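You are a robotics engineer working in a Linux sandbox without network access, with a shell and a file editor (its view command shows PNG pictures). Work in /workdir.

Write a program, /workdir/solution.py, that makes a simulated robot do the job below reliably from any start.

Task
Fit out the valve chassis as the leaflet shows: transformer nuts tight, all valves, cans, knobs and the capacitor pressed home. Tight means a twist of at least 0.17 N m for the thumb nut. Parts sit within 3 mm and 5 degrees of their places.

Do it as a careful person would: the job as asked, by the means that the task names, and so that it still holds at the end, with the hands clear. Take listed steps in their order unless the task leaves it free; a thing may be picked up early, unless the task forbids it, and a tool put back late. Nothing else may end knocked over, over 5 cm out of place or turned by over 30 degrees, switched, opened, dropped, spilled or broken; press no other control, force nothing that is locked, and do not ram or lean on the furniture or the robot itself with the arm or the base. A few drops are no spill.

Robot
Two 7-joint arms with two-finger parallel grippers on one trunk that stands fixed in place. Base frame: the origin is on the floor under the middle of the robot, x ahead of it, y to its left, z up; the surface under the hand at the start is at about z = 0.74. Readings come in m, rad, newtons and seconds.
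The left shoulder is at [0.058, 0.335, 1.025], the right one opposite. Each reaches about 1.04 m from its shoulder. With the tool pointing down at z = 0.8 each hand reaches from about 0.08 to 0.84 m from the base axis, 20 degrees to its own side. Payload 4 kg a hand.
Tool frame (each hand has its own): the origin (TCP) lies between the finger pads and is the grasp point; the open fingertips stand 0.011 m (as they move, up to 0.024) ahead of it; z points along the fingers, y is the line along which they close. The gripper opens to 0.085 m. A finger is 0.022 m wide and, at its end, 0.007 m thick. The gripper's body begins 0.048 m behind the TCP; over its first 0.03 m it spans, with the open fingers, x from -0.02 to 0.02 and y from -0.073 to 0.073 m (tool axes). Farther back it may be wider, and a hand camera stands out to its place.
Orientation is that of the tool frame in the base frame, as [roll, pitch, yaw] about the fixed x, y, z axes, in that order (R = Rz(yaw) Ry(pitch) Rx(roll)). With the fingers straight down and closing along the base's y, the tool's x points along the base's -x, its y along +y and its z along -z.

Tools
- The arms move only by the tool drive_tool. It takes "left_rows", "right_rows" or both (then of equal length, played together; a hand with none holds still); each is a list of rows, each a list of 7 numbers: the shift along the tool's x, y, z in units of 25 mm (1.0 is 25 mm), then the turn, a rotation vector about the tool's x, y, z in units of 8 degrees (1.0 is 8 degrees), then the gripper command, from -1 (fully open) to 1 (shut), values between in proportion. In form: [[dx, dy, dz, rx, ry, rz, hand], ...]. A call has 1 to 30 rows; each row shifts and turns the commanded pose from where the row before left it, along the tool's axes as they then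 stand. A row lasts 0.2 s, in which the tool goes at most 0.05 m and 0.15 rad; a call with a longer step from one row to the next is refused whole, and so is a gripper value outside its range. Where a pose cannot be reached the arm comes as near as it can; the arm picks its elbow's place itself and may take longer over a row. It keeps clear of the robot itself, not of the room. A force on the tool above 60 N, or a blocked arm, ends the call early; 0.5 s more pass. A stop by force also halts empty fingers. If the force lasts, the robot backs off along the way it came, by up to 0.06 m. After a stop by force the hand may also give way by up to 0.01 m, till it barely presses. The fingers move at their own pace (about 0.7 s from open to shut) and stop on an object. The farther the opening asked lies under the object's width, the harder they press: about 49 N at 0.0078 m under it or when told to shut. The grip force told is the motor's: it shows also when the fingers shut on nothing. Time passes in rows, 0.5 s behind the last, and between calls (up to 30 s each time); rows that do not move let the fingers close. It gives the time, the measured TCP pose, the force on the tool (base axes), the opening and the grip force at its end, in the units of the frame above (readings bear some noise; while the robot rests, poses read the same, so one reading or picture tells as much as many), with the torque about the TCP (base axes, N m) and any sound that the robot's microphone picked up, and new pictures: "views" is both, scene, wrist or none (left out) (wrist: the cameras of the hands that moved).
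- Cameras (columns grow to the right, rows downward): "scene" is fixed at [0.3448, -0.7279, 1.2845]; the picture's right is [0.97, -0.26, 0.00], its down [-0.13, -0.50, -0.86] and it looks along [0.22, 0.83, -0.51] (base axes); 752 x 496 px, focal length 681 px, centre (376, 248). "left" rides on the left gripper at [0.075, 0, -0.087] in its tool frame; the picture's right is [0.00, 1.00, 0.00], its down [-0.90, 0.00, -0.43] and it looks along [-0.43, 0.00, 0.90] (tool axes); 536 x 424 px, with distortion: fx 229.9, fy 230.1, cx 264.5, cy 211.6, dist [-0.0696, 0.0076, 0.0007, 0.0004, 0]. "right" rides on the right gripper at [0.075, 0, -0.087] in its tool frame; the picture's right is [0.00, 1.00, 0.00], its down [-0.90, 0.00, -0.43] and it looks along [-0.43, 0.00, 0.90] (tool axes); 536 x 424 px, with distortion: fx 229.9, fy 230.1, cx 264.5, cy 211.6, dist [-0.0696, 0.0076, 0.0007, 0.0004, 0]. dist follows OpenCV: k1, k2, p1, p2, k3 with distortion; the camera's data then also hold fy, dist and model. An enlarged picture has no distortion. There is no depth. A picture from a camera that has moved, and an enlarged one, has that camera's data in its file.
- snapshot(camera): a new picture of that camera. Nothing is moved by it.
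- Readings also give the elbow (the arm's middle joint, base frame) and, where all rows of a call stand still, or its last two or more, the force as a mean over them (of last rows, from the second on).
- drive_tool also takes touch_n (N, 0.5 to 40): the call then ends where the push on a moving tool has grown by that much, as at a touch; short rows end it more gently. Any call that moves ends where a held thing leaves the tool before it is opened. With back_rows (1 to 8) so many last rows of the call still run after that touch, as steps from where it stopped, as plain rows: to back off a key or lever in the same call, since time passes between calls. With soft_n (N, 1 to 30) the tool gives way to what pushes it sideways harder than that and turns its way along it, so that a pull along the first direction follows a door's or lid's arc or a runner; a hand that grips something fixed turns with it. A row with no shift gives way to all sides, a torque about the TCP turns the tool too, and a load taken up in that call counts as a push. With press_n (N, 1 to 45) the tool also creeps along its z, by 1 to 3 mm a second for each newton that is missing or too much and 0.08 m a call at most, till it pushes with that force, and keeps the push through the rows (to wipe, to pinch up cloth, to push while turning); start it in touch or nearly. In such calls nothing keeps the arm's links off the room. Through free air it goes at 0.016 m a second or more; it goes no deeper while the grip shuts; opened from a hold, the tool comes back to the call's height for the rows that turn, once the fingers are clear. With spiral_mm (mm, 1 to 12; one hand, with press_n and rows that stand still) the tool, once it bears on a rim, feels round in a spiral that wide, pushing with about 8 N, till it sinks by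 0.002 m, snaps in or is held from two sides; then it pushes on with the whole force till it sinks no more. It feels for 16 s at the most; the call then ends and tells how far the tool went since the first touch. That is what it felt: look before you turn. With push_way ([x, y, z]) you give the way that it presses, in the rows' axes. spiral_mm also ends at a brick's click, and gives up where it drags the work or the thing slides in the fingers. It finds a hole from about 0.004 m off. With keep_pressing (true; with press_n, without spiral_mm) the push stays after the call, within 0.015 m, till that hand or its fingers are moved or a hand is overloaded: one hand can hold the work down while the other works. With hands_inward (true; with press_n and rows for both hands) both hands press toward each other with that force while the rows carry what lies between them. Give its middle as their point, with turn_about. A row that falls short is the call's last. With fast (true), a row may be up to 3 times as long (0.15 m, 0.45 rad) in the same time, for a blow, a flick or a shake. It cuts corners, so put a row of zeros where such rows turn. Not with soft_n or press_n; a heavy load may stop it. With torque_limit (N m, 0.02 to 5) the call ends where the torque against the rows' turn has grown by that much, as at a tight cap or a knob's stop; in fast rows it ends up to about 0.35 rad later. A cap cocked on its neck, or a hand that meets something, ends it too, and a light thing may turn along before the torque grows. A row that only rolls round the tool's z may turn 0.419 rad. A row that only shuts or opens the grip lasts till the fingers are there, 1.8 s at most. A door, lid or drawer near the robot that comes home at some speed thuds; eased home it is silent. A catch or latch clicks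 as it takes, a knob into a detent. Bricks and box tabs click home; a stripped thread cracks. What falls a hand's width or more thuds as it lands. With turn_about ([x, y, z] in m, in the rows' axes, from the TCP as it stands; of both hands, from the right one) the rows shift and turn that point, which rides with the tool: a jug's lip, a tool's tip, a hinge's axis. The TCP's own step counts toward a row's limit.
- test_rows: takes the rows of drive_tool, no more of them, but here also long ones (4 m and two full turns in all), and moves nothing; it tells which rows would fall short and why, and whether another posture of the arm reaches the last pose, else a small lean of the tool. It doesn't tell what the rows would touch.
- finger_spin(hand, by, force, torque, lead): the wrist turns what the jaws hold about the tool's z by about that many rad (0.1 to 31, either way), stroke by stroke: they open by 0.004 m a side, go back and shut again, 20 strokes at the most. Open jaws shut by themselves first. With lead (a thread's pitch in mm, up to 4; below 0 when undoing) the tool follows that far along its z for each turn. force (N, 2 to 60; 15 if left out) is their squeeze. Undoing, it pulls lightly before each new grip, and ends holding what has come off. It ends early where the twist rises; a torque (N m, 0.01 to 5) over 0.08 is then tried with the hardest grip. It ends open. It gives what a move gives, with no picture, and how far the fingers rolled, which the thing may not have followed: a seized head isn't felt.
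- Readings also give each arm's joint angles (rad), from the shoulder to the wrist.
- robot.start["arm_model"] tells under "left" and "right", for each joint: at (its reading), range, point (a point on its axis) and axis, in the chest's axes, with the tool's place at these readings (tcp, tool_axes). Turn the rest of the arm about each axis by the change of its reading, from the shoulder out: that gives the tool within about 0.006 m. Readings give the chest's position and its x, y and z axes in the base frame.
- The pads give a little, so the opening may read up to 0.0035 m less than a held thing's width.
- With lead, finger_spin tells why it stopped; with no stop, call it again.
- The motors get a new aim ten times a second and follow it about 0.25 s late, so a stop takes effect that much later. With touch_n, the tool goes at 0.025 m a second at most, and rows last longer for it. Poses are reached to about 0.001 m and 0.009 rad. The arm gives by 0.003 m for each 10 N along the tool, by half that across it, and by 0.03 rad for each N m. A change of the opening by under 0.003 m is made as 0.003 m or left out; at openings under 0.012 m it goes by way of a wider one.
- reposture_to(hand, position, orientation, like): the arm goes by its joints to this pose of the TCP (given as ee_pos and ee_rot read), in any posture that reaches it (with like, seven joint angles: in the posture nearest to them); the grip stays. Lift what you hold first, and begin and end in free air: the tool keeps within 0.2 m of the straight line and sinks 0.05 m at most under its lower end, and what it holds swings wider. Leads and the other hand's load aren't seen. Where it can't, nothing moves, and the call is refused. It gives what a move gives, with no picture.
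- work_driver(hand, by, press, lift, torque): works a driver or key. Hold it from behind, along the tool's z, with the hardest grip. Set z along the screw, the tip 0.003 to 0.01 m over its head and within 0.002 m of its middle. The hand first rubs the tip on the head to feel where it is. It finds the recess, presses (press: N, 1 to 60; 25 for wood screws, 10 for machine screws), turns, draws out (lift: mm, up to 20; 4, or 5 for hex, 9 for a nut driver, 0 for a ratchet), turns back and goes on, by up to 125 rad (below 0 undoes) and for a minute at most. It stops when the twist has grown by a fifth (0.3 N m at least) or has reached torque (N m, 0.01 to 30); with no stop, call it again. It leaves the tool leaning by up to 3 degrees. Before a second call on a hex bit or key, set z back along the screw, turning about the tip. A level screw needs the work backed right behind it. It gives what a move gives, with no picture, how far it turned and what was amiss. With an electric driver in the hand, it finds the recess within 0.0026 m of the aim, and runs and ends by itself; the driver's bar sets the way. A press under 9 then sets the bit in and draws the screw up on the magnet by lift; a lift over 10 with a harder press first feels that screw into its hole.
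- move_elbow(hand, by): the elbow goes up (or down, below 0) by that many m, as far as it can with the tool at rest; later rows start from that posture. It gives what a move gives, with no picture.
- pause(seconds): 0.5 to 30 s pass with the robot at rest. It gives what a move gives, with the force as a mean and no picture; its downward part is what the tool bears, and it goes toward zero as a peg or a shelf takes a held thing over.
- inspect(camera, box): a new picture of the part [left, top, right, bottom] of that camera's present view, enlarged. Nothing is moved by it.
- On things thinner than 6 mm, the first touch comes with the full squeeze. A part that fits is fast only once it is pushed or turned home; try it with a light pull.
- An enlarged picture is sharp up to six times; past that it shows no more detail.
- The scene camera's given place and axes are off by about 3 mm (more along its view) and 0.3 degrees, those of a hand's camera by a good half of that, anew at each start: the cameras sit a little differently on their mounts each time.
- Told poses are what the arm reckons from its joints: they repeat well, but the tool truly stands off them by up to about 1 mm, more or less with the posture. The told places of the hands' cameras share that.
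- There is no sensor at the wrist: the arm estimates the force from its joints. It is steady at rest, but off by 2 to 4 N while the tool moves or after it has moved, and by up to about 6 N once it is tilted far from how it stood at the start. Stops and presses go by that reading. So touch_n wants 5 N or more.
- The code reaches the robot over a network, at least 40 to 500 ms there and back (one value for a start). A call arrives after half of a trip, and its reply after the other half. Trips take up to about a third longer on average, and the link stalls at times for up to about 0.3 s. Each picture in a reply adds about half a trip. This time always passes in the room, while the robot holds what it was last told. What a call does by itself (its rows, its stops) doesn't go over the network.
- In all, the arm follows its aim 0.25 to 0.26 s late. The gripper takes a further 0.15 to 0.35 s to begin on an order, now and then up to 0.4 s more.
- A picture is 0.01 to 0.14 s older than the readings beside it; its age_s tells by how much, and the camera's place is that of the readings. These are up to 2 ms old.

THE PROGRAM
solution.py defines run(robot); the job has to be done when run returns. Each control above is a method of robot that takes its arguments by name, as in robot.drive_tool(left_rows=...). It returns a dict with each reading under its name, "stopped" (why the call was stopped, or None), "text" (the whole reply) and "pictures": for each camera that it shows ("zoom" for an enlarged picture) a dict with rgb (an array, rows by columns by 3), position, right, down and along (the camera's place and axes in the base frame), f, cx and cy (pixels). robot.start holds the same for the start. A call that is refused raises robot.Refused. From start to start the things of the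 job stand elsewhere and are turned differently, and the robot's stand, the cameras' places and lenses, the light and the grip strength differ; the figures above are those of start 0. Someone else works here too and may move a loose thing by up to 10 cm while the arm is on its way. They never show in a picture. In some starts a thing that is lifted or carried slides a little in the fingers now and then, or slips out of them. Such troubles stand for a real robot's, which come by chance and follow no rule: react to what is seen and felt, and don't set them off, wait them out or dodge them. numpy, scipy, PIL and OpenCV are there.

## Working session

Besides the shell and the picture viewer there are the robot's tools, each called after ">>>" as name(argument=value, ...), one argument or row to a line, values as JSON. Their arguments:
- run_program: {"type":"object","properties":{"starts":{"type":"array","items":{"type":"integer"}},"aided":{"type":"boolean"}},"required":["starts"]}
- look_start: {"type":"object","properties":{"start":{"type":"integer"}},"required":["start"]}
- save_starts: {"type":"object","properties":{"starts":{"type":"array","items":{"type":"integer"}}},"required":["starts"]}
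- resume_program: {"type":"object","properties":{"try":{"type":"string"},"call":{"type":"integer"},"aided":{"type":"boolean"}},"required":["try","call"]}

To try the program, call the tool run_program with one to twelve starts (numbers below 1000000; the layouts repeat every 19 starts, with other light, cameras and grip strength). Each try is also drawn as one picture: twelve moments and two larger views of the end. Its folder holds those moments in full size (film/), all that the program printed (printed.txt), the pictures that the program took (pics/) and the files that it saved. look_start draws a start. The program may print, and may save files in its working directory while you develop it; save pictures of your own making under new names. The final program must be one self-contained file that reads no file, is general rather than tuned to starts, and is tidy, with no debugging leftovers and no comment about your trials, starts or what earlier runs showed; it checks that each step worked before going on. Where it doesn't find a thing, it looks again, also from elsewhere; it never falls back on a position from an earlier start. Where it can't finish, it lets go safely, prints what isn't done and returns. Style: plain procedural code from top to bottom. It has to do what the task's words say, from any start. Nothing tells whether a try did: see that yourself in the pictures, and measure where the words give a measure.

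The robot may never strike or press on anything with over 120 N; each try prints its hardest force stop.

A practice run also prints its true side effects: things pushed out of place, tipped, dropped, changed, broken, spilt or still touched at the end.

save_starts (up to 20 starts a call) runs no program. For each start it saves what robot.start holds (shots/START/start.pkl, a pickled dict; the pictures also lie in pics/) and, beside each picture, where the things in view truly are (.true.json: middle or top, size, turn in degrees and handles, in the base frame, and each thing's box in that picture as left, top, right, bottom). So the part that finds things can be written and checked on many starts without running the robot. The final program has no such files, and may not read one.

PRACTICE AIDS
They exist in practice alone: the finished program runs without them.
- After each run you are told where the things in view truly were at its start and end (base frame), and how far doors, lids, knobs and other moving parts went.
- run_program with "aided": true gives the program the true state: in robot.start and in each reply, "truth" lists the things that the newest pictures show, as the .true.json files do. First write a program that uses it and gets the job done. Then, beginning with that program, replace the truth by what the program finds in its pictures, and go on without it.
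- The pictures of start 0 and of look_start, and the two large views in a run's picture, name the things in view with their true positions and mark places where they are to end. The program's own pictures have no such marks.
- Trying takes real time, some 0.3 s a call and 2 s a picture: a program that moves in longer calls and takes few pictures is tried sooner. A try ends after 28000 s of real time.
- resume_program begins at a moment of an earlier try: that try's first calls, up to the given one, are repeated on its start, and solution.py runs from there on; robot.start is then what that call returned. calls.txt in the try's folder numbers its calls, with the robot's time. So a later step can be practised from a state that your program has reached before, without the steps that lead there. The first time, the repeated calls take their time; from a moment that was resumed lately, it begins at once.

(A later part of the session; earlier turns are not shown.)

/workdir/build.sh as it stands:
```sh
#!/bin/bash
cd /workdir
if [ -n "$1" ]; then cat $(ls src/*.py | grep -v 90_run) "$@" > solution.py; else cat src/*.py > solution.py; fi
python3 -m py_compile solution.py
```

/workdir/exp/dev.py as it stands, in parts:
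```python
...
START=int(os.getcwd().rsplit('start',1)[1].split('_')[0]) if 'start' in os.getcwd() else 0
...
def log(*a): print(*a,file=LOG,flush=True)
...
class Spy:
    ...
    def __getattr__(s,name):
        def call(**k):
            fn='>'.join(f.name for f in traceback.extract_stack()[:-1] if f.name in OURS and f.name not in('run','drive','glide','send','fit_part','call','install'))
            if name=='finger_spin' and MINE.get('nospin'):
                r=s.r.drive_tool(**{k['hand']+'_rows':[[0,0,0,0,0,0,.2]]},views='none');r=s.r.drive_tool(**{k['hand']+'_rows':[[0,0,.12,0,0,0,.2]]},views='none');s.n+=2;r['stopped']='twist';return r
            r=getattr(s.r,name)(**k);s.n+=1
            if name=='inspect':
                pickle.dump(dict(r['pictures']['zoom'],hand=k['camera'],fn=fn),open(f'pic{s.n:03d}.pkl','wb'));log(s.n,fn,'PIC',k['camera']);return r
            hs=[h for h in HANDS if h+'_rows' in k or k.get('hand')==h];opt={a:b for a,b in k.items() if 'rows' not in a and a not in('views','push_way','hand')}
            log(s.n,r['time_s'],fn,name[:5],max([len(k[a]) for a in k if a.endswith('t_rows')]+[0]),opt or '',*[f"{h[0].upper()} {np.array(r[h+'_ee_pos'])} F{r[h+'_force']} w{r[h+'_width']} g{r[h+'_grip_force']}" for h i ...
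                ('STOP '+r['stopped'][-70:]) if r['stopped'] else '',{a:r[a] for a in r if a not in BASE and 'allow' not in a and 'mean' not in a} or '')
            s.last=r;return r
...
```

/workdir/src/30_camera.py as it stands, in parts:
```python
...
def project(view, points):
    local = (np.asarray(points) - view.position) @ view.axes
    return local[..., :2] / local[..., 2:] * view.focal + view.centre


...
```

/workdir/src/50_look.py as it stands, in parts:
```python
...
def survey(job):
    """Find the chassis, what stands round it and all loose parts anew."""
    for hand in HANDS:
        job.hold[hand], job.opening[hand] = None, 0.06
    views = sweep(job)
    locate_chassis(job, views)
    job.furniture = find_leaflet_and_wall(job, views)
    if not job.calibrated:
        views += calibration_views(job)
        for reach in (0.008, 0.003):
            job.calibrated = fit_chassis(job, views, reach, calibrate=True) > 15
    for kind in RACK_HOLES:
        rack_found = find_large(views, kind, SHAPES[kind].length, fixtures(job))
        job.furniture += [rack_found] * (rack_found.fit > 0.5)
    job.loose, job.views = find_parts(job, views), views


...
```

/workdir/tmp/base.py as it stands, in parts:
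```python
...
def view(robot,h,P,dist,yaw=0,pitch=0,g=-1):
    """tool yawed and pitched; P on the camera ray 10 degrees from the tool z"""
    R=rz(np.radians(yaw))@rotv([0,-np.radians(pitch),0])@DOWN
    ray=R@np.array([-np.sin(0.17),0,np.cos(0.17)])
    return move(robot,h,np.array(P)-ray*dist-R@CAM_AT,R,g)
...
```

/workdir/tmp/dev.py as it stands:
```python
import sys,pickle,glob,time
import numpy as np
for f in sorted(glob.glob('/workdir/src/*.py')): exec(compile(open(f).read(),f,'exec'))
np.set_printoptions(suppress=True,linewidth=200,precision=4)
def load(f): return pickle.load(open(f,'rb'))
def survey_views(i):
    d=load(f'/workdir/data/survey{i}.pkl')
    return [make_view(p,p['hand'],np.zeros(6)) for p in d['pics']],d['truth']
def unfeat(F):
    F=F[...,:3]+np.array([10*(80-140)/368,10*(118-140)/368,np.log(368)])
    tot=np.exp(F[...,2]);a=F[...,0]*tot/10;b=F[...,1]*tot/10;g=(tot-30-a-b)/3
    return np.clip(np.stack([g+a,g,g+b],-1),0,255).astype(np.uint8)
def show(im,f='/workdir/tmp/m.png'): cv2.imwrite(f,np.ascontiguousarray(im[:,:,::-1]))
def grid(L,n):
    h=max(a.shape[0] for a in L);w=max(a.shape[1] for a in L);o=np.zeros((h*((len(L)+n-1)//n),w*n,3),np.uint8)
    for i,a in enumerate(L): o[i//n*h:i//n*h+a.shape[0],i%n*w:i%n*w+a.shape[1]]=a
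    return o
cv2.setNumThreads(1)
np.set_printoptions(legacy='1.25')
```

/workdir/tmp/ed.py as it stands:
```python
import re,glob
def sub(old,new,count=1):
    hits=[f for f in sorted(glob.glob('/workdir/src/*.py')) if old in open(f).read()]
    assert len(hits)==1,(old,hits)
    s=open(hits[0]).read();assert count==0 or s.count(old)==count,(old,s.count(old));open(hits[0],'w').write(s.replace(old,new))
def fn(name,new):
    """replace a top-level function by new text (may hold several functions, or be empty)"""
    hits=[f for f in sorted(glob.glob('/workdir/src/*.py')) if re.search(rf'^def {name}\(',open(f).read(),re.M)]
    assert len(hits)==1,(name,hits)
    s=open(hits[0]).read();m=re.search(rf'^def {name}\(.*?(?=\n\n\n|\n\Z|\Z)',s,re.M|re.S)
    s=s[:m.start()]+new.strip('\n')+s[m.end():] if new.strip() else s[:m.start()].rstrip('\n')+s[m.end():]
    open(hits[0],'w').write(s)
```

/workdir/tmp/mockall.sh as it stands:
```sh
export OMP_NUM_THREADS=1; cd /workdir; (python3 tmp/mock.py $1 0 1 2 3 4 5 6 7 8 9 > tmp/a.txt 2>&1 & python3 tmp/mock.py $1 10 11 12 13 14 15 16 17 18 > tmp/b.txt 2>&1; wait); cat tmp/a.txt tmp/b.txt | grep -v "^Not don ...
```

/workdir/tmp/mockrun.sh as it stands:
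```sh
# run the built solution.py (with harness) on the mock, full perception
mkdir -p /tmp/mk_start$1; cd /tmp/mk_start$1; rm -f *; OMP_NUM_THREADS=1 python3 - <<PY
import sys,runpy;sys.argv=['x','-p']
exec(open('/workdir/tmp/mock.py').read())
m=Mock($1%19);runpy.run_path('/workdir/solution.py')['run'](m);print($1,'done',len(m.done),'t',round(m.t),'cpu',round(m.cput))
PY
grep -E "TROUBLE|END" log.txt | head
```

```bash
cd /workdir && export OMP_NUM_THREADS=1; cat > tmp/q.py <<'EOF'
exec(open('/workdir/tmp/ed.py').read())
sub("        job.furniture += [rack_found] * (rack_found.fit > 0.5)\n","        if rack_found.fit > 0.5:\n            job.furniture.append(rack_found)\n")
EOF
python3 tmp/q.py; ./build.sh src/90_run.py exp/dev.py; (bash tmp/mockrun.sh 19 & bash tmp/mockrun.sh 36; wait); grep -A32 "STEP 0" /tmp/mk_start19/log.txt | cut -c1-160
```

```text
Setback: the small valve is no longer where it was.
Setback: the small valve is no longer where it was.
Setback: the small valve is no longer where it was.
Setback: the small valve is no longer where it was.
Setback: the small valve is no longer where it was.
Setback: the small valve is no longer where it was.
Not done: small valve.
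Not done: small valve.
Not done: small valve.
Not done: large valve.
Not done: knob.
36 done 0 t 279 cpu 103
!!! TROUBLE the small valve is no longer where it was
!!! TROUBLE the small valve is no longer where it was
!!! TROUBLE the small valve is no longer where it was
!!! TROUBLE the small valve is no longer where it was
!!! TROUBLE the small valve is no longer where it was
!!! TROUBLE the small valve is no longer where it was
END real 108
Setback: the small valve is no longer where it was.
Setback: the small valve is no longer where it was.
Setback: the small valve is no longer where it was.
Setback: the small valve is no longer where it was.
Setback: the small valve is no longer where it was.
Setback: the small valve is no longer where it was.
Not done: small valve.
Not done: screening can.
Not done: knob.
Not done: knob.
19 done 0 t 289 cpu 108
!!! TROUBLE the small valve is no longer where it was
!!! TROUBLE the small valve is no longer where it was
!!! TROUBLE the small valve is no longer where it was
!!! TROUBLE the small valve is no longer where it was
!!! TROUBLE the small valve is no longer where it was
!!! TROUBLE the small valve is no longer where it was
END real 113
=== STEP 0 small valve call 35 real 21
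36 72.44867641500025 pick>travel drive 14  L [ 0.501  -0.1446  0.8309] F[0, 0, 0] w0.033 g0 R [ 0.42 -0.47  0.98] F[0, 0, 0] w0.06 g0  
  before small valve [ 0.4919 -0.1571  0.7495] ax[-0.59 -0.81  0.  ] fit 0.99
37 pick>look_closely>look PIC left
!!! TROUBLE the small valve is no longer where it was
38 76.50672072800029 survey>sweep>travel drive 14  L [0.43   0.4784 1.0104] F[0, 0, 0] w0.06 g0 R [ 0.432  -0.1257  1.0104] F[0, 0, 0] w0.06 g0  
39 survey>sweep>look PIC left
40 survey>sweep>look PIC right
41 78.9774213390003 survey>sweep>travel drive 5  L [0.6289 0.482  1.0104] F[0, 0, 0] w0.06 g0 R [ 0.6299 -0.1212  1.0104] F[0, 0, 0] w0.06 g0  
42 survey>sweep>look PIC left
43 survey>sweep>look PIC right
44 81.03187541300031 survey>sweep>travel drive 3  L [0.7652 0.4717 0.9946] F[0, 0, 0] w0.06 g0 R [ 0.767  -0.1361  0.9946] F[0, 0, 0] w0.06 g0  
45 survey>sweep>look PIC left
46 survey>sweep>look PIC right
47 83.29408291400031 survey>sweep>travel drive 4  L [0.7636 0.2954 0.9946] F[0, 0, 0] w0.06 g0 R [ 0.7635 -0.313   0.9946] F[0, 0, 0] w0.06 g0  
48 survey>sweep>look PIC left
49 survey>sweep>look PIC right
50 85.34979165700032 survey>sweep>travel drive 3  L [0.628  0.2924 1.0104] F[0, 0, 0] w0.06 g0 R [ 0.6279 -0.3113  1.0104] F[0, 0, 0] w0.06 g0  
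51 survey>sweep>look PIC left
52 survey>sweep>look PIC right
53 87.82391018200032 survey>sweep>travel drive 5  L [0.4281 0.2936 1.0104] F[0, 0, 0] w0.06 g0 R [ 0.428  -0.312   1.0104] F[0, 0, 0] w0.06 g0  
54 survey>sweep>look PIC left
55 survey>sweep>look PIC right
56 90.08663848900034 survey>sweep>travel drive 4  L [0.4326 0.1067 1.0104] F[0, 0, 0] w0.06 g0 R [ 0.4306 -0.4972  1.0104] F[0, 0, 0] w0.06 g0  
57 survey>sweep>look PIC left
58 survey>sweep>look PIC right
59 92.55912722000035 survey>sweep>travel drive 5  L [0.6303 0.1021 1.0104] F[0, 0, 0] w0.06 g0 R [ 0.6292 -0.501   1.0104] F[0, 0, 0] w0.06 g0  
60 survey>sweep>look PIC left
61 survey>sweep>look PIC right
62 94.81808676700035 survey>sweep>travel drive 4  L [0.7676 0.1182 0.9946] F[0, 0, 0] w0.06 g0 R [ 0.7656 -0.4894  0.9946] F[0, 0, 0] w0.06 g0  
63 survey>sweep>look PIC left
64 survey>sweep>look PIC right
chassis [0.5003 0.1129 0.74  ] -24.98725007059798 mount {'left': array([-0.0001, -0.    ,  0.0001,  0.0001,  0.0002,  0.0002]), 'right': array([ 0.0001, -0.    
--
=== STEP 0 small valve call 64 real 38
65 114.34479566800037 pick>travel drive 10  L [ 0.501  -0.1444  0.8309] F[0, 0, 0] w0.033 g0 R [ 0.42 -0.47  0.98] F[0, 0, 0] w0.06 g0  
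  before small valve [ 0.4919 -0.1569  0.7495] ax[-0.59 -0.81  0.  ] fit 0.99
66 pick>look_closely>look PIC left
!!! TROUBLE the small valve is no longer where it was
67 118.82417548000042 survey>sweep>travel drive 16  L [0.363  0.5325 1.0104] F[0, 0, 0] w0.06 g0 R [ 0.3671 -0.0325  1.0104] F[0, 0, 0] w0.06 g0  
68 survey>sweep>look PIC left
69 survey>sweep>look PIC right
70 121.29658368500043 survey>sweep>travel drive 5  L [0.5602 0.538  1.0104] F[0, 0, 0] w0.06 g0 R [ 0.5626 -0.0267  1.0104] F[0, 0, 0] w0.06 g0  
71 survey>sweep>look PIC left
72 survey>sweep>look PIC right
73 123.56091207600045 survey>sweep>travel drive 4  L [0.7278 0.5317 1.0045] F[0, 0, 0] w0.06 g0 R [ 0.7017 -0.0492  0.9946] F[0, 0, 0] w0.06 g0  
74 survey>sweep>look PIC left
75 survey>sweep>look PIC right
76 125.82817502400046 survey>sweep>travel drive 4  L [0.7254 0.3851 1.0045] F[0, 0, 0] w0.06 g0 R [ 0.7261 -0.2209  1.0045] F[0, 0, 0] w0.06 g0  
77 survey>sweep>look PIC left
78 survey>sweep>look PIC right
79 128.0929937310005 survey>sweep>travel drive 4  L [0.5581 0.3867 1.0104] F[0, 0, 0] w0.06 g0 R [ 0.5587 -0.2173  1.0104] F[0, 0, 0] w0.06 g0  
80 survey>sweep>look PIC left
81 survey>sweep>look PIC right
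82 130.56294322000042 survey>sweep>travel drive 5  L [0.3583 0.3848 1.0104] F[0, 0, 0] w0.06 g0 R [ 0.36   -0.2213  1.0104] F[0, 0, 0] w0.06 g0  
83 survey>sweep>look PIC left
84 survey>sweep>look PIC right
85 133.0328023910004 survey>sweep>travel drive 5  L [0.3606 0.2029 1.0104] F[0, 0, 0] w0.06 g0 R [ 0.3587 -0.4029  1.0104] F[0, 0, 0] w0.06 g0  
86 survey>sweep>look PIC left
87 survey>sweep>look PIC right
88 135.50554848200034 survey>sweep>travel drive 5  L [0.559  0.1984 1.0104] F[0, 0, 0] w0.06 g0 R [ 0.5582 -0.4055  1.0104] F[0, 0, 0] w0.06 g0  
89 survey>sweep>look PIC left
90 survey>sweep>look PIC right
91 137.7690306740003 survey>sweep>travel drive 4  L [0.7264 0.2026 1.0045] F[0, 0, 0] w0.06 g0 R [ 0.7255 -0.4034  1.0045] F[0, 0, 0] w0.06 g0  
92 survey>sweep>look PIC left
93 survey>sweep>look PIC right
chassis [0.5003 0.113  0.74  ] -24.994637729650325 mount {'left': array([-0.0001, -0.    ,  0.0001,  0.0001,  0.0002,  0.0002]), 'right': array([ 0.0001, -0.   
--
=== STEP 0 small valve call 93 real 56
94 157.02935940900022 pick>travel drive 8  L [ 0.5432 -0.0538  0.8309] F[0, 0, 0] w0.033 g0 R [ 0.42 -0.47  0.98] F[0, 0, 0] w0.06 g0  
  before small valve [ 0.5566 -0.0615  0.7495] ax[ 0.87 -0.5   0.  ] fit 0.83
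95 pick>look_closely>look PIC left
!!! TROUBLE the small valve is no longer where it was
96 161.09167131200005 survey>sweep>travel drive 14  L [0.3924 0.5336 1.0104] F[0, 0, 0] w0.06 g0 R [ 0.3948 -0.0699  1.0104] F[0, 0, 0] w0.06 g0  
97 survey>sweep>look PIC left
98 survey>sweep>look PIC right
99 163.563641347 survey>sweep>travel drive 5  L [0.59   0.5385 1.0104] F[0, 0, 0] w0.06 g0 R [ 0.5914 -0.0645  1.0104] F[0, 0, 0] w0.06 g0  
100 survey>sweep>look PIC left
101 survey>sweep>look PIC right
102 165.82395502699995 survey>sweep>travel drive 4  L [0.7271 0.5238 0.9946] F[0, 0, 0] w0.06 g0 R [ 0.7295 -0.0838  0.9946] F[0, 0, 0] w0.06 g0  
103 survey>sweep>look PIC left
104 survey>sweep>look PIC right
105 168.0876629329999 survey>sweep>travel drive 4  L [0.7552 0.3487 1.0045] F[0, 0, 0] w0.06 g0 R [ 0.724  -0.2607  0.9946] F[0, 0, 0] w0.06 g0  
106 survey>sweep>look PIC left
107 survey>sweep>look PIC right
108 170.34817542599987 survey>sweep>travel drive 4  L [0.5879 0.3491 1.0104] F[0, 0, 0] w0.06 g0 R [ 0.5883 -0.2548  1.0104] F[0, 0, 0] w0.06 g0  
109 survey>sweep>look PIC left
110 survey>sweep>look PIC right
111 172.8236825929998 survey>sweep>travel drive 5  L [0.3879 0.3487 1.0104] F[0, 0, 0] w0.06 g0 R [ 0.3887 -0.2573  1.0104] F[0, 0, 0] w0.06 g0  
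112 survey>sweep>look PIC left
113 survey>sweep>look PIC right
114 175.09029519599977 survey>sweep>travel drive 4  L [0.3914 0.1646 1.0104] F[0, 0, 0] w0.06 g0 R [ 0.3894 -0.4403  1.0104] F[0, 0, 0] w0.06 g0  
115 survey>sweep>look PIC left
116 survey>sweep>look PIC right
117 177.56699033299972 survey>sweep>travel drive 5  L [0.5895 0.16   1.0104] F[0, 0, 0] w0.06 g0 R [ 0.5885 -0.4436  1.0104] F[0, 0, 0] w0.06 g0  
118 survey>sweep>look PIC left
119 survey>sweep>look PIC right
120 179.6241673949997 survey>sweep>travel drive 3  L [0.7261 0.1728 0.9946] F[0, 0, 0] w0.06 g0 R [ 0.7245 -0.4356  0.9946] F[0, 0, 0] w0.06 g0  
121 survey>sweep>look PIC left
122 survey>sweep>look PIC right
chassis [0.5003 0.113  0.74  ] -25.00043886140532 mount {'left': array([-0.0001, -0.    ,  0.0001,  0.0001,  0.0002,  0.0002]), 'right': array([ 0.0001, -0.    
--
=== STEP 0 small valve call 122 real 74
123 200.00430644699958 pick>travel drive 10  L [ 0.501  -0.1446  0.8309] F[0, 0, 0] w0.033 g0 R [ 0.42 -0.47  0.98] F[0, 0, 0] w0.06 g0  
  before small valve [ 0.4919 -0.1571  0.7495] ax[-0.59 -0.81  0.  ] fit 0.99
124 pick>look_closely>look PIC left
!!! TROUBLE the small valve is no longer where it was
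125 204.06970581899944 survey>sweep>travel drive 14  L [0.43   0.4784 1.0104] F[0, 0, 0] w0.06 g0 R [ 0.432  -0.1257  1.0104] F[0, 0, 0] w0.06 g0  
126 survey>sweep>look PIC left
127 survey>sweep>look PIC right
128 206.54624050699937 survey>sweep>travel drive 5  L [0.6289 0.482  1.0104] F[0, 0, 0] w0.06 g0 R [ 0.6299 -0.1212  1.0104] F[0, 0, 0] w0.06 g0  
129 survey>sweep>look PIC left
130 survey>sweep>look PIC right
131 208.60301910899932 survey>sweep>travel drive 3  L [0.7652 0.4717 0.9946] F[0, 0, 0] w0.06 g0 R [ 0.767  -0.1361  0.9946] F[0, 0, 0] w0.06 g0  
132 survey>sweep>look PIC left
133 survey>sweep>look PIC right
134 210.8685378369993 survey>sweep>travel drive 4  L [0.7636 0.2954 0.9946] F[0, 0, 0] w0.06 g0 R [ 0.7635 -0.313   0.9946] F[0, 0, 0] w0.06 g0  
135 survey>sweep>look PIC left
136 survey>sweep>look PIC right
137 212.92395256099928 survey>sweep>travel drive 3  L [0.628  0.2924 1.0104] F[0, 0, 0] w0.06 g0 R [ 0.6279 -0.3113  1.0104] F[0, 0, 0] w0.06 g0  
138 survey>sweep>look PIC left
139 survey>sweep>look PIC right
140 215.39672909499927 survey>sweep>travel drive 5  L [0.4281 0.2936 1.0104] F[0, 0, 0] w0.06 g0 R [ 0.428  -0.312   1.0104] F[0, 0, 0] w0.06 g0  
141 survey>sweep>look PIC left
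142 survey>sweep>look PIC right
143 217.66158740899925 survey>sweep>travel drive 4  L [0.4326 0.1067 1.0104] F[0, 0, 0] w0.06 g0 R [ 0.4306 -0.4972  1.0104] F[0, 0, 0] w0.06 g0  
144 survey>sweep>look PIC left
145 survey>sweep>look PIC right
146 220.1368723189992 survey>sweep>travel drive 5  L [0.6303 0.1021 1.0104] F[0, 0, 0] w0.06 g0 R [ 0.6292 -0.501   1.0104] F[0, 0, 0] w0.06 g0  
147 survey>sweep>look PIC left
148 survey>sweep>look PIC right
149 222.39816723299916 survey>sweep>travel drive 4  L [0.7676 0.1182 0.9946] F[0, 0, 0] w0.06 g0 R [ 0.7656 -0.4894  0.9946] F[0, 0, 0] w0.06 g0  
150 survey>sweep>look PIC left
151 survey>sweep>look PIC right
chassis [0.5003 0.113  0.74  ] -24.994937935036432 mount {'left': array([-0.0001, -0.    ,  0.0001,  0.0001,  0.0002,  0.0002]), 'right': array([ 0.0001, -0.   
--
=== STEP 0 small valve call 151 real 92
152 242.23274327999906 pick>travel drive 10  L [ 0.501  -0.1444  0.8309] F[0, 0, 0] w0.033 g0 R [ 0.42 -0.47  0.98] F[0, 0, 0] w0.06 g0  
  before small valve [ 0.4919 -0.1569  0.7495] ax[-0.59 -0.81  0.  ] fit 0.99
153 pick>look_closely>look PIC left
!!! TROUBLE the small valve is no longer where it was
154 246.71542122599888 survey>sweep>travel drive 16  L [0.363  0.5325 1.0104] F[0, 0, 0] w0.06 g0 R [ 0.3671 -0.0325  1.0104] F[0, 0, 0] w0.06 g0  
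155 survey>sweep>look PIC left
156 survey>sweep>look PIC right
157 249.18696235499883 survey>sweep>travel drive 5  L [0.5602 0.538  1.0104] F[0, 0, 0] w0.06 g0 R [ 0.5626 -0.0267  1.0104] F[0, 0, 0] w0.06 g0  
158 survey>sweep>look PIC left
159 survey>sweep>look PIC right
160 251.4505785409988 survey>sweep>travel drive 4  L [0.7278 0.5317 1.0045] F[0, 0, 0] w0.06 g0 R [ 0.7017 -0.0492  0.9946] F[0, 0, 0] w0.06 g0  
161 survey>sweep>look PIC left
162 survey>sweep>look PIC right
163 253.71538178499878 survey>sweep>travel drive 4  L [0.7254 0.3851 1.0045] F[0, 0, 0] w0.06 g0 R [ 0.7261 -0.2209  1.0045] F[0, 0, 0] w0.06 g0  
164 survey>sweep>look PIC left
165 survey>sweep>look PIC right
166 255.97933946699877 survey>sweep>travel drive 4  L [0.5581 0.3867 1.0104] F[0, 0, 0] w0.06 g0 R [ 0.5587 -0.2173  1.0104] F[0, 0, 0] w0.06 g0  
167 survey>sweep>look PIC left
168 survey>sweep>look PIC right
169 258.45438807499875 survey>sweep>travel drive 5  L [0.3583 0.3848 1.0104] F[0, 0, 0] w0.06 g0 R [ 0.36   -0.2213  1.0104] F[0, 0, 0] w0.06 g0  
170 survey>sweep>look PIC left
171 survey>sweep>look PIC right
172 260.92850644999874 survey>sweep>travel drive 5  L [0.3606 0.2029 1.0104] F[0, 0, 0] w0.06 g0 R [ 0.3587 -0.4029  1.0104] F[0, 0, 0] w0.06 g0  
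173 survey>sweep>look PIC left
174 survey>sweep>look PIC right
175 263.4019732679987 survey>sweep>travel drive 5  L [0.559  0.1984 1.0104] F[0, 0, 0] w0.06 g0 R [ 0.5582 -0.4055  1.0104] F[0, 0, 0] w0.06 g0  
176 survey>sweep>look PIC left
177 survey>sweep>look PIC right
178 265.6686974649987 survey>sweep>travel drive 4  L [0.7264 0.2026 1.0045] F[0, 0, 0] w0.06 g0 R [ 0.7255 -0.4034  1.0045] F[0, 0, 0] w0.06 g0  
179 survey>sweep>look PIC left
180 survey>sweep>look PIC right
chassis [0.5003 0.113  0.74  ] -24.9954781541842 mount {'left': array([-0.0001, -0.    ,  0.0001,  0.0001,  0.0002,  0.0002]), 'right': array([ 0.0001, -0.    ,
--
=== STEP 0 small valve call 180 real 110
181 285.00954249699856 pick>travel drive 8  L [ 0.5432 -0.0538  0.8309] F[0, 0, 0] w0.033 g0 R [ 0.42 -0.47  0.98] F[0, 0, 0] w0.06 g0  
  before small valve [ 0.5566 -0.0615  0.7495] ax[ 0.87 -0.5   0.  ] fit 0.83
182 pick>look_closely>look PIC left
!!! TROUBLE the small valve is no longer where it was
183 288.6154847469984 travel drive 12  L [0.42 0.47 0.98] F[0, 0, 0] w0.033 g0  
END real 113
```

```bash
cd /workdir && export OMP_NUM_THREADS=1; cat > tmp/q.py <<'EOF'
exec(open('/workdir/tmp/ed.py').read())
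sub("local[..., :2] / local[..., 2:] * view.focal","local[..., :2] / np.maximum(local[..., 2:], 0.01) * view.focal")
EOF
python3 tmp/q.py; sed -i "s/log(s.n,r\['time_s'\],fn,name/log(s.n,round(r['time_s'],1),fn,name/" exp/dev.py; ./build.sh src/90_run.py exp/dev.py; (bash tmp/mockrun.sh 19 & bash tmp/mockrun.sh 36; wait) 2>&1 | head -20; grep -A26 "STEP 0" /tmp/mk_start19/log.txt | cut -c1-130 | head -27
```

```text
19 done 4 t 201 cpu 27
END real 29
36 done 5 t 265 cpu 29
END real 32
=== STEP 0 small valve call 35 real 21
36 73.2 pick>travel drive 14  L [ 0.501  -0.1446  0.8309] F[0, 0, 0] w0.033 g0 R [ 0.42 -0.47  0.98] F[0, 0, 0] w0.06 g0  
  before small valve [ 0.4919 -0.1571  0.7495] ax[-0.59 -0.81  0.  ] fit 0.99
37 pick>look_closely>look PIC left
  after  small valve [ 0.4919 -0.1569  0.7495] ax[-0.59 -0.81  0.  ] fit 0.99
38 75.8 pick drive 1  L [ 0.5011 -0.1444  0.8009] F[0, 0, 0] w0.033 g0  
39 78.2 pick>feel_toward drive 8 {'touch_n': 10} L [ 0.5011 -0.1444  0.7659] F[0, 0, 0] w0.033 g0  
40 80.0 pick>close_on>set_grip drive 1  L [ 0.5011 -0.1444  0.7659] F[0, 0, 0] w0.018 g0  
41 81.8 pick drive 1  L [ 0.5011 -0.1444  0.7909] F[0, 0, 0] w0.018 g0  
  picked left cost 2.1 way 0.0 aside False hold small valve [-0.0155 -0.      0.0164] ax[-1. -0. -0.] fit -1.00 recv small valve [
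42 84.6 hand_over>travel drive 9  L [ 0.55   -0.1775  0.8206] F[0, 0, 0] w0.018 g0  
43 86.8 hand_over>travel drive 7  R [ 0.55  -0.259  0.879] F[0, 0, 0] w0.034 g0  
44 90.0 hand_over>feel_toward drive 12 {'touch_n': 10} R [ 0.55   -0.2169  0.8369] F[0, 0, 0] w0.034 g0  
45 91.8 hand_over>close_on>set_grip drive 1  R [ 0.55   -0.2169  0.8369] F[0, 0, 0] w0.018 g0  
46 93.6 hand_over>let_go>set_grip drive 1  L [ 0.55   -0.1775  0.8206] F[0, 0, 0] w0.038 g0  
47 94.8 hand_over drive 2  L [ 0.55  -0.135  0.863] F[0, 0, 0] w0.038 g0  
48 98.7 approach>travel drive 15  L [0.42 0.47 0.98] F[0, 0, 0] w0.038 g0  
49 101.3 approach>travel drive 9  R [0.4632 0.1281 0.8964] F[0, 0, 0] w0.018 g0  
50 approach>look PIC right
51 103.5 approach drive 1  R [0.4632 0.1281 0.8964] F[0, 0, 0] w0.018 g0  
  home [0.4632 0.1281 0.8369] chassis [0.5003 0.113  0.74  ] -24.97
52 105.3 press_home>lower drive 1  R [0.4632 0.1281 0.8554] F[0, 0, 0] w0.018 g0  
53 106.7 press_home>lower drive 5 {'touch_n': 6} R [0.4632 0.1281 0.8419] F[0, 0, 0] w0.018 g0 STOP touch 
54 107.7 press_home>press drive 3 {'press_n': 28, 'spiral_mm': 4} R [0.4632 0.1281 0.8369] F[0, 0, 0] w0.018 g0 STOP touch {'heard
55 109.5 press_home>let_go>set_grip drive 1  R [0.4632 0.1281 0.8369] F[0, 0, 0] w0.026 g0  
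56 110.9 withdraw drive 3  R [0.4632 0.1281 0.8964] F[0, 0, 0] w0.026 g0  
=== STEP 1 screening can call 56 real 25
```

>>> run_program(
  starts=[19,22,29,36],
)

```text
start 19: the program ran to its end; ended at 335 s after 178 calls; force stops 0; side effects: none; picture: runs/014_start19/film.png
truly, at the start (base frame, m): valve chassis middle [0.501, 0.113, 0.785], turned -25.0 degrees; mains transformer middle [0.465, 0.385, 0.758], turned 105.0 degrees; small valve middle [0.691, -0.149, 0.749], turned -67.0 degrees; small valve middle [0.557, -0.062, 0.749], turned -121.0 degrees; small valve middle [0.492, -0.157, 0.749], turned 144.0 degrees; tall valve middle [0.636, -0.053, 0.751], turned 53.0 degrees; tall valve middle [0.769, 0.176, 0.751], turned -60.0 degrees; tall valve middle [0.749, -0.289, 0.751], turned 79.0 degrees; large valve middle [0.707, -0.202, 0.755], turned -34.0 degrees; copper coil can middle [0.594, 0.305, 0.753], turned -7.0 degrees; copper coil can middle [0.527, 0.346, 0.753], turned -176.0 degrees; smoothing capacitor middle [0.688, 0.335, 0.755], turned 72.0 degrees; screening can middle [0.755, -0.054, 0.753], turned 115.0 degrees; screening can middle [0.824, -0.148, 0.753], turned -110.0 degrees; screening can middle [0.724, 0.049, 0.753], turned 45.0 degrees; control knob middle [0.821, 0.428, 0.749], turned -37.0 degrees
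truly, at the end (base frame, m): valve chassis middle [0.501, 0.113, 0.785], turned -25.0 degrees; mains transformer middle [0.465, 0.385, 0.758], turned 105.0 degrees; small valve middle [0.691, -0.149, 0.749], turned -67.0 degrees; small valve middle [0.557, -0.062, 0.749], turned -121.0 degrees; small valve middle [0.492, -0.157, 0.749], turned 144.0 degrees; tall valve middle [0.636, -0.053, 0.751], turned 53.0 degrees; tall valve middle [0.769, 0.176, 0.751], turned -60.0 degrees; tall valve middle [0.749, -0.289, 0.751], turned 79.0 degrees; large valve middle [0.707, -0.202, 0.755], turned -34.0 degrees; copper coil can middle [0.594, 0.305, 0.753], turned -7.0 degrees; copper coil can middle [0.527, 0.346, 0.753], turned -176.0 degrees; smoothing capacitor middle [0.688, 0.335, 0.755], turned 72.0 degrees; screening can middle [0.755, -0.054, 0.753], turned 115.0 degrees; screening can middle [0.824, -0.148, 0.753], turned -110.0 degrees; control knob middle [0.821, 0.428, 0.749], turned -37.0 degrees; control knob middle [0.587, 0.595, 0.749], turned 124.0 degrees
Setback: an arm did not get where it should.
Setback: an arm did not get where it should.
Setback: an arm did not get where it should.
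Setback: an arm did not get where it should.
Setback: an arm did not get where it should.
Setback: an arm did not get where it should.
Not done: small valve.
Not done: screening can.
Not done: knob.
Not done: knob.

start 22: the program ran to its end; ended at 487 s after 283 calls; force stops 0; side effects: none; picture: runs/014_start22/film.png
truly, at the start (base frame, m): valve chassis middle [0.647, -0.003, 0.785], turned -106.0 degrees; mains transformer middle [0.694, 0.471, 0.758], turned 85.0 degrees; small valve middle [0.789, -0.361, 0.749], turned 99.0 degrees; small valve middle [0.482, 0.009, 0.749], turned -173.0 degrees; small valve middle [0.72, -0.434, 0.749], turned 142.0 degrees; tall valve middle [0.506, -0.183, 0.751], turned -16.0 degrees; tall valve middle [0.75, -0.474, 0.751], turned -149.0 degrees; tall valve middle [0.75, -0.326, 0.751], turned -118.0 degrees; large valve middle [0.814, -0.461, 0.755], turned -124.0 degrees; copper coil can middle [0.715, 0.395, 0.753], turned 64.0 degrees; copper coil can middle [0.392, 0.246, 0.753], turned 61.0 degrees; smoothing capacitor middle [0.609, 0.183, 0.756], turned -66.0 degrees; screening can middle [0.447, -0.332, 0.753], turned -64.0 degrees; screening can middle [0.75, -0.225, 0.753], turned 78.0 degrees; screening can middle [0.527, -0.504, 0.753], turned -41.0 degrees; control knob middle [0.478, 0.264, 0.749], turned 0.0 degrees
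truly, at the end (base frame, m): valve chassis middle [0.647, -0.002, 0.785], turned -105.0 degrees; mains transformer middle [0.702, 0.094, 0.804], turned 75.0 degrees; small valve middle [0.789, -0.361, 0.749], turned 99.0 degrees; small valve middle [0.482, 0.009, 0.749], turned -173.0 degrees; small valve middle [0.72, -0.434, 0.749], turned 142.0 degrees; tall valve middle [0.506, -0.183, 0.751], turned -16.0 degrees; tall valve middle [0.75, -0.474, 0.751], turned -149.0 degrees; tall valve middle [0.75, -0.326, 0.751], turned -118.0 degrees; large valve middle [0.814, -0.461, 0.755], turned -124.0 degrees; copper coil can middle [0.715, 0.395, 0.753], turned 64.0 degrees; copper coil can middle [0.392, 0.246, 0.753], turned 61.0 degrees; smoothing capacitor middle [0.609, 0.183, 0.756], turned -66.0 degrees; screening can middle [0.447, -0.332, 0.753], turned -64.0 degrees; screening can middle [0.75, -0.225, 0.753], turned 78.0 degrees; screening can middle [0.527, -0.504, 0.753], turned -41.0 degrees; control knob middle [0.478, 0.264, 0.749], turned 0.0 degrees
Setback: the nut slipped out of the fingers.
Setback: the chassis is not where it was.
Setback: the nut slipped out of the fingers.
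Setback: the nut did not run down its stud.
Setback: something is in the way of the fingers.
Setback: the nut slipped out of the fingers.
Not done: nut.
Not done: nut.
Not done: capacitor.
Not done: small valve.
Not done: screening can.

start 29: the program ran to its end; ended at 491 s after 194 calls; force stops 0; side effects: none; picture: runs/014_start29/film.png
truly, at the start (base frame, m): valve chassis middle [0.467, 0.119, 0.785], turned 49.0 degrees; mains transformer middle [0.67, 0.511, 0.758], turned 90.0 degrees; small valve middle [0.706, -0.346, 0.749], turned 91.0 degrees; small valve middle [0.709, -0.003, 0.749], turned 63.0 degrees; small valve middle [0.758, -0.303, 0.749], turned 65.0 degrees; tall valve middle [0.748, -0.185, 0.751], turned -133.0 degrees; tall valve middle [0.487, -0.267, 0.751], turned -146.0 degrees; tall valve middle [0.633, -0.373, 0.751], turned -163.0 degrees; large valve middle [0.842, -0.218, 0.755], turned 134.0 degrees; copper coil can middle [0.862, 0.419, 0.753], turned -27.0 degrees; copper coil can middle [0.689, 0.306, 0.753], turned 123.0 degrees; smoothing capacitor middle [0.478, 0.542, 0.755], turned 42.0 degrees; screening can middle [0.731, 0.153, 0.753], turned -75.0 degrees; screening can middle [0.471, -0.102, 0.753], turned 93.0 degrees; screening can middle [0.704, -0.249, 0.769], turned -97.0 degrees; control knob middle [0.716, 0.413, 0.749], turned -75.0 degrees
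truly, at the end (base frame, m): valve chassis middle [0.467, 0.119, 0.785], turned 49.0 degrees; mains transformer middle [0.67, 0.511, 0.758], turned 90.0 degrees; small valve middle [0.442, 0.088, 0.813], turned -95.0 degrees; small valve middle [0.709, -0.003, 0.749], turned 63.0 degrees; small valve middle [0.528, 0.129, 0.795], turned 61.0 degrees; tall valve middle [0.748, -0.185, 0.751], turned -133.0 degrees; tall valve middle [0.487, -0.267, 0.751], turned -146.0 degrees; tall valve middle [0.633, -0.373, 0.751], turned -163.0 degrees; large valve middle [0.842, -0.218, 0.755], turned 134.0 degrees; copper coil can middle [0.862, 0.419, 0.753], turned -27.0 degrees; copper coil can middle [0.468, 0.118, 0.816], turned 140.0 degrees; smoothing capacitor middle [0.478, 0.542, 0.755], turned 42.0 degrees; screening can middle [0.494, 0.148, 0.816], turned 138.0 degrees; screening can middle [0.442, 0.088, 0.816], turned 138.0 degrees; screening can middle [0.704, -0.249, 0.769], turned -97.0 degrees; control knob middle [0.716, 0.413, 0.749], turned -75.0 degrees
Setback: the small valve is no longer where it was.
Setback: the screening can is no longer where it was.

start 36: the program ran to its end; ended at 931 s after 427 calls; force stops 0; side effects: none; picture: runs/014_start36/film.png
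truly, at the start (base frame, m): valve chassis middle [0.533, 0.15, 0.785], turned 179.0 degrees; mains transformer middle [0.856, 0.422, 0.758], turned -12.0 degrees; small valve middle [0.541, -0.247, 0.749], turned -14.0 degrees; small valve middle [0.749, -0.049, 0.749], turned 168.0 degrees; small valve middle [0.73, 0.023, 0.749], turned -48.0 degrees; tall valve middle [0.641, -0.023, 0.751], turned -22.0 degrees; tall valve middle [0.682, 0.041, 0.751], turned 124.0 degrees; tall valve middle [0.746, -0.159, 0.751], turned -88.0 degrees; large valve middle [0.477, -0.381, 0.755], turned -76.0 degrees; copper coil can middle [0.638, 0.296, 0.753], turned 44.0 degrees; copper coil can middle [0.732, 0.3, 0.753], turned 131.0 degrees; smoothing capacitor middle [0.614, 0.566, 0.755], turned 4.0 degrees; screening can middle [0.513, -0.008, 0.753], turned -26.0 degrees; screening can middle [0.419, -0.054, 0.753], turned 43.0 degrees; screening can middle [0.894, -0.235, 0.753], turned 158.0 degrees; control knob middle [0.427, 0.364, 0.749], turned 162.0 degrees
truly, at the end (base frame, m): valve chassis middle [0.533, 0.15, 0.785], turned 179.0 degrees; mains transformer middle [0.856, 0.422, 0.758], turned -12.0 degrees; small valve middle [0.287, 0.211, 0.749], turned 108.0 degrees; small valve middle [0.518, 0.127, 0.795], turned 40.0 degrees; tall valve middle [0.641, -0.023, 0.751], turned -22.0 degrees; tall valve middle [0.682, 0.041, 0.751], turned 124.0 degrees; tall valve middle [0.746, -0.159, 0.751], turned -88.0 degrees; large valve middle [0.432, 0.539, 0.784], turned -67.0 degrees; copper coil can middle [0.638, 0.296, 0.753], turned 44.0 degrees; copper coil can middle [0.732, 0.3, 0.753], turned 131.0 degrees; smoothing capacitor middle [0.614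, 0.566, 0.755], turned 4.0 degrees; screening can middle [0.513, -0.008, 0.753], turned -26.0 degrees; screening can middle [0.419, -0.054, 0.753], turned 43.0 degrees; screening can middle [0.894, -0.235, 0.753], turned 158.0 degrees; control knob middle [0.427, 0.364, 0.749], turned 162.0 degrees; control knob middle [0.455, 0.293, 0.749], turned 10.0 degrees
Setback: the small valve is no longer where it was.
Setback: there is no room for the fingers round the small valve.
Setback: there is no room for the fingers round the small valve.
Setback: there is no room for the fingers round the small valve.
Setback: there is no room for the fingers round the small valve.
Setback: the chassis is not where it was.
Setback: the large valve is no longer where it was.
Setback: the large valve is no longer where it was.
Setback: the large valve is no longer where it was.
Setback: the large valve is no longer where it was.
Setback: there is no room for the fingers round the large valve.
Not done: large valve.
Not done: knob.
```

```bash
cd /workdir
grep -B5 -m1 TROUBLE runs/014_start19/log.txt | cut -c1-420; echo; grep -E "END" runs/014_start*/log.txt; echo; grep -vE "sweep|calibration_views|^   [a-z]" runs/014_start29/log.txt | sed -n 1,75p | cut -c1-250
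```

```text
   tall valve [ 0.6891 -0.1507  0.751 ] ax[ 0.97  0.26 -0.  ] fit 0.40
=== STEP 0 small valve call 35 real 187
36 89.4 pick>travel drive 14  L [0.4801 0.0357 0.8741] F[0.3, -0.6, 1.3] w0.0332 g0.0 R [ 0.4263 -0.2885  0.9762] F[0.2, 1.2, -1.7] w0.0604 g0.0  {'left hand out of reach, approached as far as the arm can': 'row 10 (row 10: joint 1 at its end (1 is at the shoulder); short by 0.005 m and 0.0 rad)'}
37 90.5 pick>travel drive 4  L [0.4809 0.0355 0.8737] F[-0.7, -0.9, 1.9] w0.0332 g0.0 R [ 0.4248 -0.334   0.9769] F[0.1, -0.3, -1.8] w0.0604 g0.1  {'left hand out of reach, approached as far as the arm can': 'row 1 (row 1: joint 1 at its end (1 is at the shoulder); short by 0.046 m and 0.052 rad)'}
38 91.6 pick>travel drive 4  L [0.4816 0.0353 0.8737] F[-0.3, -0.8, 1.3] w0.0332 g0.0 R [ 0.4233 -0.3794  0.9779] F[-1.3, 1.1, 0.0] w0.0604 g0.0  {'left hand out of reach, approached as far as the arm can': 'row 1 (row 1: joint 1 at its end (1 is at the shoulder); short by 0.046 m and 0.052 rad)'}
!!! TROUBLE an arm did not get where it should

runs/014_start19/log.txt:END real 1012
runs/014_start22/log.txt:END real 1528
runs/014_start29/log.txt:END real 1761
runs/014_start36/log.txt:END real 2755

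chassis [0.4663 0.1189 0.74  ] 49.18615953265169 mount {'left': array([ 0.0004,  0.0011,  0.0013,  0.004 , -0.0005, -0.0001]), 'right': array([0.0009, 0.0002, 0.0023, 0.0013, 0.0015, 0.001 ])} wall 0.756 [('leaflet', -1.0), ('small rack', 0.94), ('la
=== STEP 0 small valve call 35 real 186
36 87.8 pick>travel drive 13  R [ 0.7229 -0.3467  0.8311] F[1.4, -0.3, -0.9] w0.0331 g0.0  
  before small valve [ 0.7061 -0.3473  0.7495] ax[-1.    0.03  0.  ] fit 0.72
37 pick>look_closely>look PIC right
  after  small valve [ 0.7044 -0.3473  0.7495] ax[-1.    0.03  0.  ] fit 0.72
38 90.2 pick drive 1  R [ 0.7201 -0.3474  0.8011] F[0.6, 0.3, 0.7] w0.0331 g0.1  
39 92.7 pick>feel_toward drive 8 {'touch_n': 10} R [ 0.7209 -0.3472  0.7657] F[1.7, -0.4, 2.3] w0.0331 g0.0  
40 94.3 pick>close_on>set_grip drive 1  R [ 0.7208 -0.3471  0.7658] F[1.7, -0.3, 2.3] w0.0188 g54.7  
41 95.6 pick drive 1  R [ 0.7205 -0.3479  0.7909] F[2.5, 0.2, -0.3] w0.0188 g55.2  
  picked right cost 2.2 way 0.0 aside False hold small valve [-0.0155  0.      0.0164] ax[-1. -0. -0.] fit -1.00 recv small valve [-0.      0.      0.0239] ax[ 0.  0. -1.] fit -1.00
42 101.0 hand_over>travel drive 16  L [ 0.6117 -0.1897  0.8783] F[0.1, -1.7, 1.0] w0.0345 g0.1 R [ 0.6102 -0.273   0.8204] F[1.5, -0.1, -0.7] w0.0188 g54.7  
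43 105.0 hand_over>feel_toward drive 12 {'touch_n': 10} L [ 0.6121 -0.2324  0.836 ] F[0.5, -0.6, 1.2] w0.0345 g0.0  
44 106.8 hand_over>close_on>set_grip drive 1  L [ 0.6119 -0.2328  0.8364] F[0.8, -1.2, 2.4] w0.018 g54.7  
45 108.5 hand_over>let_go>set_grip drive 1  R [ 0.6105 -0.2728  0.8204] F[0.6, 0.6, 0.5] w0.0389 g0.1  
46 109.9 hand_over drive 2  R [ 0.6092 -0.3153  0.8634] F[0.4, 0.7, 0.6] w0.0389 g0.0  
47 113.5 approach>travel drive 13  L [0.4418 0.0875 0.8959] F[1.7, 0.6, 1.4] w0.018 g54.7 R [ 0.4197 -0.4701  0.9796] F[1.5, -0.6, -0.2] w0.0389 g0.0  
48 approach>look PIC left
49 115.2 approach drive 1  L [0.4419 0.0875 0.8961] F[1.9, 0.4, 1.4] w0.018 g54.2  
  home [0.442  0.0877 0.8369] chassis [0.4666 0.1193 0.74  ] 49.25
50 116.2 press_home>lower drive 1  L [0.4422 0.0871 0.8559] F[1.4, 0.6, 2.0] w0.018 g54.1  
51 118.2 press_home>lower drive 5 {'touch_n': 6} L [0.4433 0.0873 0.8429] F[0.6, 0.0, 3.1] w0.018 g54.5 STOP ommanded pose now lies on the row's line, as far along as the tool got {'stopped in row 5 (left hand)': "the force on the tool changed by as 
52 135.7 press_home>press drive 3 {'press_n': 28, 'spiral_mm': 4} L [0.4467 0.086  0.842 ] F[7.8, -5.8, 10.0] w0.018 g54.5  {'the left tool went since the first touch': [0.0033, -0.0015, -0.0006]}
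53 137.4 press_home>press drive 4 {'press_n': 36} L [0.4437 0.0869 0.8359] F[-1.9, 0.5, 36.2] w0.018 g54.1  {'heard': 'snap'}
54 139.2 press_home>let_go>set_grip drive 1  L [0.4435 0.0869 0.8359] F[0.3, 0.7, 2.2] w0.0267 g0.0  
55 140.9 withdraw drive 3  L [0.441  0.0908 0.8775] F[0.1, -0.7, 0.5] w0.0267 g0.0  
=== STEP 1 small valve call 55 real 472
56 145.1 pick>travel drive 9  L [0.4199 0.4699 0.9793] F[-1.5, 0.0, 1.3] w0.0267 g0.0 R [ 0.7721 -0.3109  0.832 ] F[0.0, 0.5, -0.5] w0.0328 g0.1  
  before small valve [ 0.7577 -0.3046  0.7495] ax[-0.89  0.45  0.  ] fit 0.75
57 pick>look_closely>look PIC right
!!! TROUBLE the small valve is no longer where it was
chassis [0.4664 0.119  0.74  ] 49.20479536968243 mount {'left': array([ 0.0004,  0.0011,  0.0013,  0.004 , -0.0005, -0.0001]), 'right': array([0.0009, 0.0002, 0.0023, 0.0013, 0.0015, 0.001 ])} wall 0.696 [('leaflet', -1.0), ('small rack', 0.92), ('la
=== STEP 1 small valve call 84 real 606
85 201.1 pick>travel drive 11  L [0.4205 0.4699 0.9792] F[0.5, -0.1, 1.6] w0.0597 g0.0 R [ 0.7288 -0.3519  0.8309] F[0.9, 0.7, 0.5] w0.0328 g0.0  
  before small valve [ 0.7169 -0.3419  0.7495] ax[-0.76  0.65  0.  ] fit 0.79
86 pick>look_closely>look PIC right
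  after  small valve [ 0.7159 -0.3407  0.7495] ax[-0.77  0.64  0.  ] fit 0.79
87 203.3 pick drive 1  R [ 0.7294 -0.3496  0.8039] F[1.8, -1.5, 1.0] w0.0328 g0.1  
88 205.9 pick>feel_toward drive 8 {'touch_n': 10} R [ 0.7267 -0.3509  0.763 ] F[0.8, -0.9, 2.9] w0.0328 g0.1  
89 207.8 pick>close_on>set_grip drive 1  R [ 0.7266 -0.3505  0.764 ] F[1.0, 1.4, 3.3] w0.0188 g54.5  
90 208.9 pick drive 1  R [ 0.7261 -0.3512  0.7885] F[0.3, -1.3, -0.1] w0.0188 g54.3  
  picked right cost 2.2 way 0.0 aside False hold small valve [-0.0155 -0.      0.0164] ax[-1.  0. -0.] fit -1.00 recv small valve [-0.      0.      0.0239] ax[ 0.  0. -1.] fit -1.00
91 214.2 hand_over>travel drive 16  L [ 0.6103 -0.1904  0.8788] F[0.4, -1.8, 1.9] w0.0336 g0.0 R [ 0.6104 -0.272   0.8212] F[0.5, -1.1, 0.8] w0.0188 g54.0  
92 218.2 hand_over>feel_toward drive 12 {'touch_n': 10} L [ 0.6102 -0.2337  0.8355] F[0.1, -0.3, 1.7] w0.0336 g0.1  
93 219.7 hand_over>close_on>set_grip drive 1  L [ 0.6101 -0.2342  0.837 ] F[-0.4, -2.8, 3.1] w0.018 g54.5  
94 221.2 hand_over>let_go>set_grip drive 1  R [ 0.6111 -0.2717  0.8213] F[1.2, -0.2, 0.4] w0.0389 g0.0  
95 222.6 hand_over drive 2  R [ 0.6101 -0.3152  0.8642] F[1.3, 0.0, 0.1] w0.0389 g0.0  
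96 226.4 approach>travel drive 13  L [0.4945 0.1479 0.9036] F[-0.3, 0.7, 0.8] w0.018 g54.5 R [ 0.42   -0.4696  0.9803] F[2.5, 0.1, -1.2] w0.0389 g0.1  
97 approach>look PIC left
98 228.0 approach drive 1  L [0.4944 0.148  0.9037] F[-0.1, 0.8, 0.9] w0.018 g54.4  
  home [0.4941 0.1482 0.8369] chassis [0.4664 0.1193 0.74  ] 49.06
99 229.3 press_home>lower drive 2  L [0.4945 0.1478 0.8552] F[2.1, 0.8, 1.9] w0.018 g54.7  
100 231.1 press_home>lower drive 5 {'touch_n': 6} L [0.4945 0.1486 0.8437] F[0.6, -0.1, 3.3] w0.018 g54.8 STOP ommanded pose now lies on the row's line, as far along as the tool got {'stopped in row 4 (left hand)': "the force on the tool changed by a
101 248.6 press_home>press drive 3 {'press_n': 28, 'spiral_mm': 4} L [0.5014 0.1443 0.8394] F[1.2, 0.0, 10.7] w0.018 g54.3  {'the left tool went since the first touch': [0.0069, -0.0041, -0.0021]}
102 250.2 press_home>press drive 4 {'press_n': 36} L [0.5055 0.1425 0.8372] F[0.1, -0.8, 30.6] w0.0183 g55.2  
103 252.4 press_home>let_go>set_grip drive 1  L [0.5063 0.142  0.8375] F[0.0, 0.0, 1.4] w0.0267 g0.0  
104 253.8 withdraw drive 3  L [0.5014 0.1451 0.8868] F[2.2, 0.1, 0.3] w0.0267 g0.1  
=== STEP 2 screening can call 104 real 888
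105 257.6 pick>travel drive 8  L [0.4209 0.4712 0.9792] F[1.2, 0.4, 2.2] w0.0267 g0.0 R [ 0.7029 -0.2488  0.8706] F[-0.5, -1.7, 1.2] w0.0389 g0.1  
  before screening can [ 0.7029 -0.2495  0.7695] ax[0. 0. 1.] fit 0.44
106 pick>look_closely>look PIC right
!!! TROUBLE the screening can is no longer where it was
chassis [0.4664 0.119  0.74  ] 49.162609935540154 mount {'left': array([ 0.0004,  0.0011,  0.0013,  0.004 , -0.0005, -0.0001]), 'right': array([0.0009, 0.0002, 0.0023, 0.0013, 0.0015, 0.001 ])} wall 0.756 [('leaflet', -1.0), ('small rack', 0.96), ('l
=== STEP 2 screening can call 133 real 1008
134 322.1 pick>travel drive 10  L [ 0.4692 -0.0932  0.8307] F[-0.5, 1.3, 2.0] w0.0397 g0.1 R [ 0.4192 -0.4704  0.9805] F[1.5, -0.2, 1.7] w0.0597 g0.1  
  before screening can [ 0.4705 -0.1028  0.753 ] ax[ 0. -1. -0.] fit 0.80
135 pick>look_closely>look PIC left
  after  screening can [ 0.4711 -0.1031  0.753 ] ax[ 0.08 -1.   -0.  ] fit 0.80
136 325.0 pick drive 1  L [ 0.4708 -0.0917  0.8003] F[-0.7, -1.4, 1.5] w0.0397 g0.1  
137 327.3 pick>feel_toward drive 7 {'touch_n': 10} L [ 0.4712 -0.0916  0.765 ] F[1.1, 1.3, 2.8] w0.0397 g0.0  
138 329.1 pick>close_on>set_grip drive 1  L [ 0.4711 -0.0917  0.7655] F[1.0, 1.1, 3.3] w0.0249 g55.2  
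139 330.2 pick drive 1  L [ 0.4701 -0.0911  0.7898] F[1.2, 0.9, 2.8] w0.0249 g54.8  
  picked left cost 1.3 way 0.0 aside False hold screening can [ 0.0115 -0.      0.0125] ax[ 1. -0.  0.] fit -1.00 recv screening can [-0.      0.      0.0275] ax[ 0.  0. -1.] fit -1.00
140 333.3 hand_over>travel drive 9  L [ 0.5502 -0.0832  0.821 ] F[0.4, -0.2, 0.9] w0.0249 g54.6 R [ 0.5494 -0.1542  0.8747] F[-0.6, -1.8, 1.6] w0.0409 g0.1  
141 336.1 hand_over>feel_toward drive 10 {'touch_n': 10} R [ 0.5498 -0.1193  0.839 ] F[0.6, -1.5, 2.8] w0.0409 g0.1  
```

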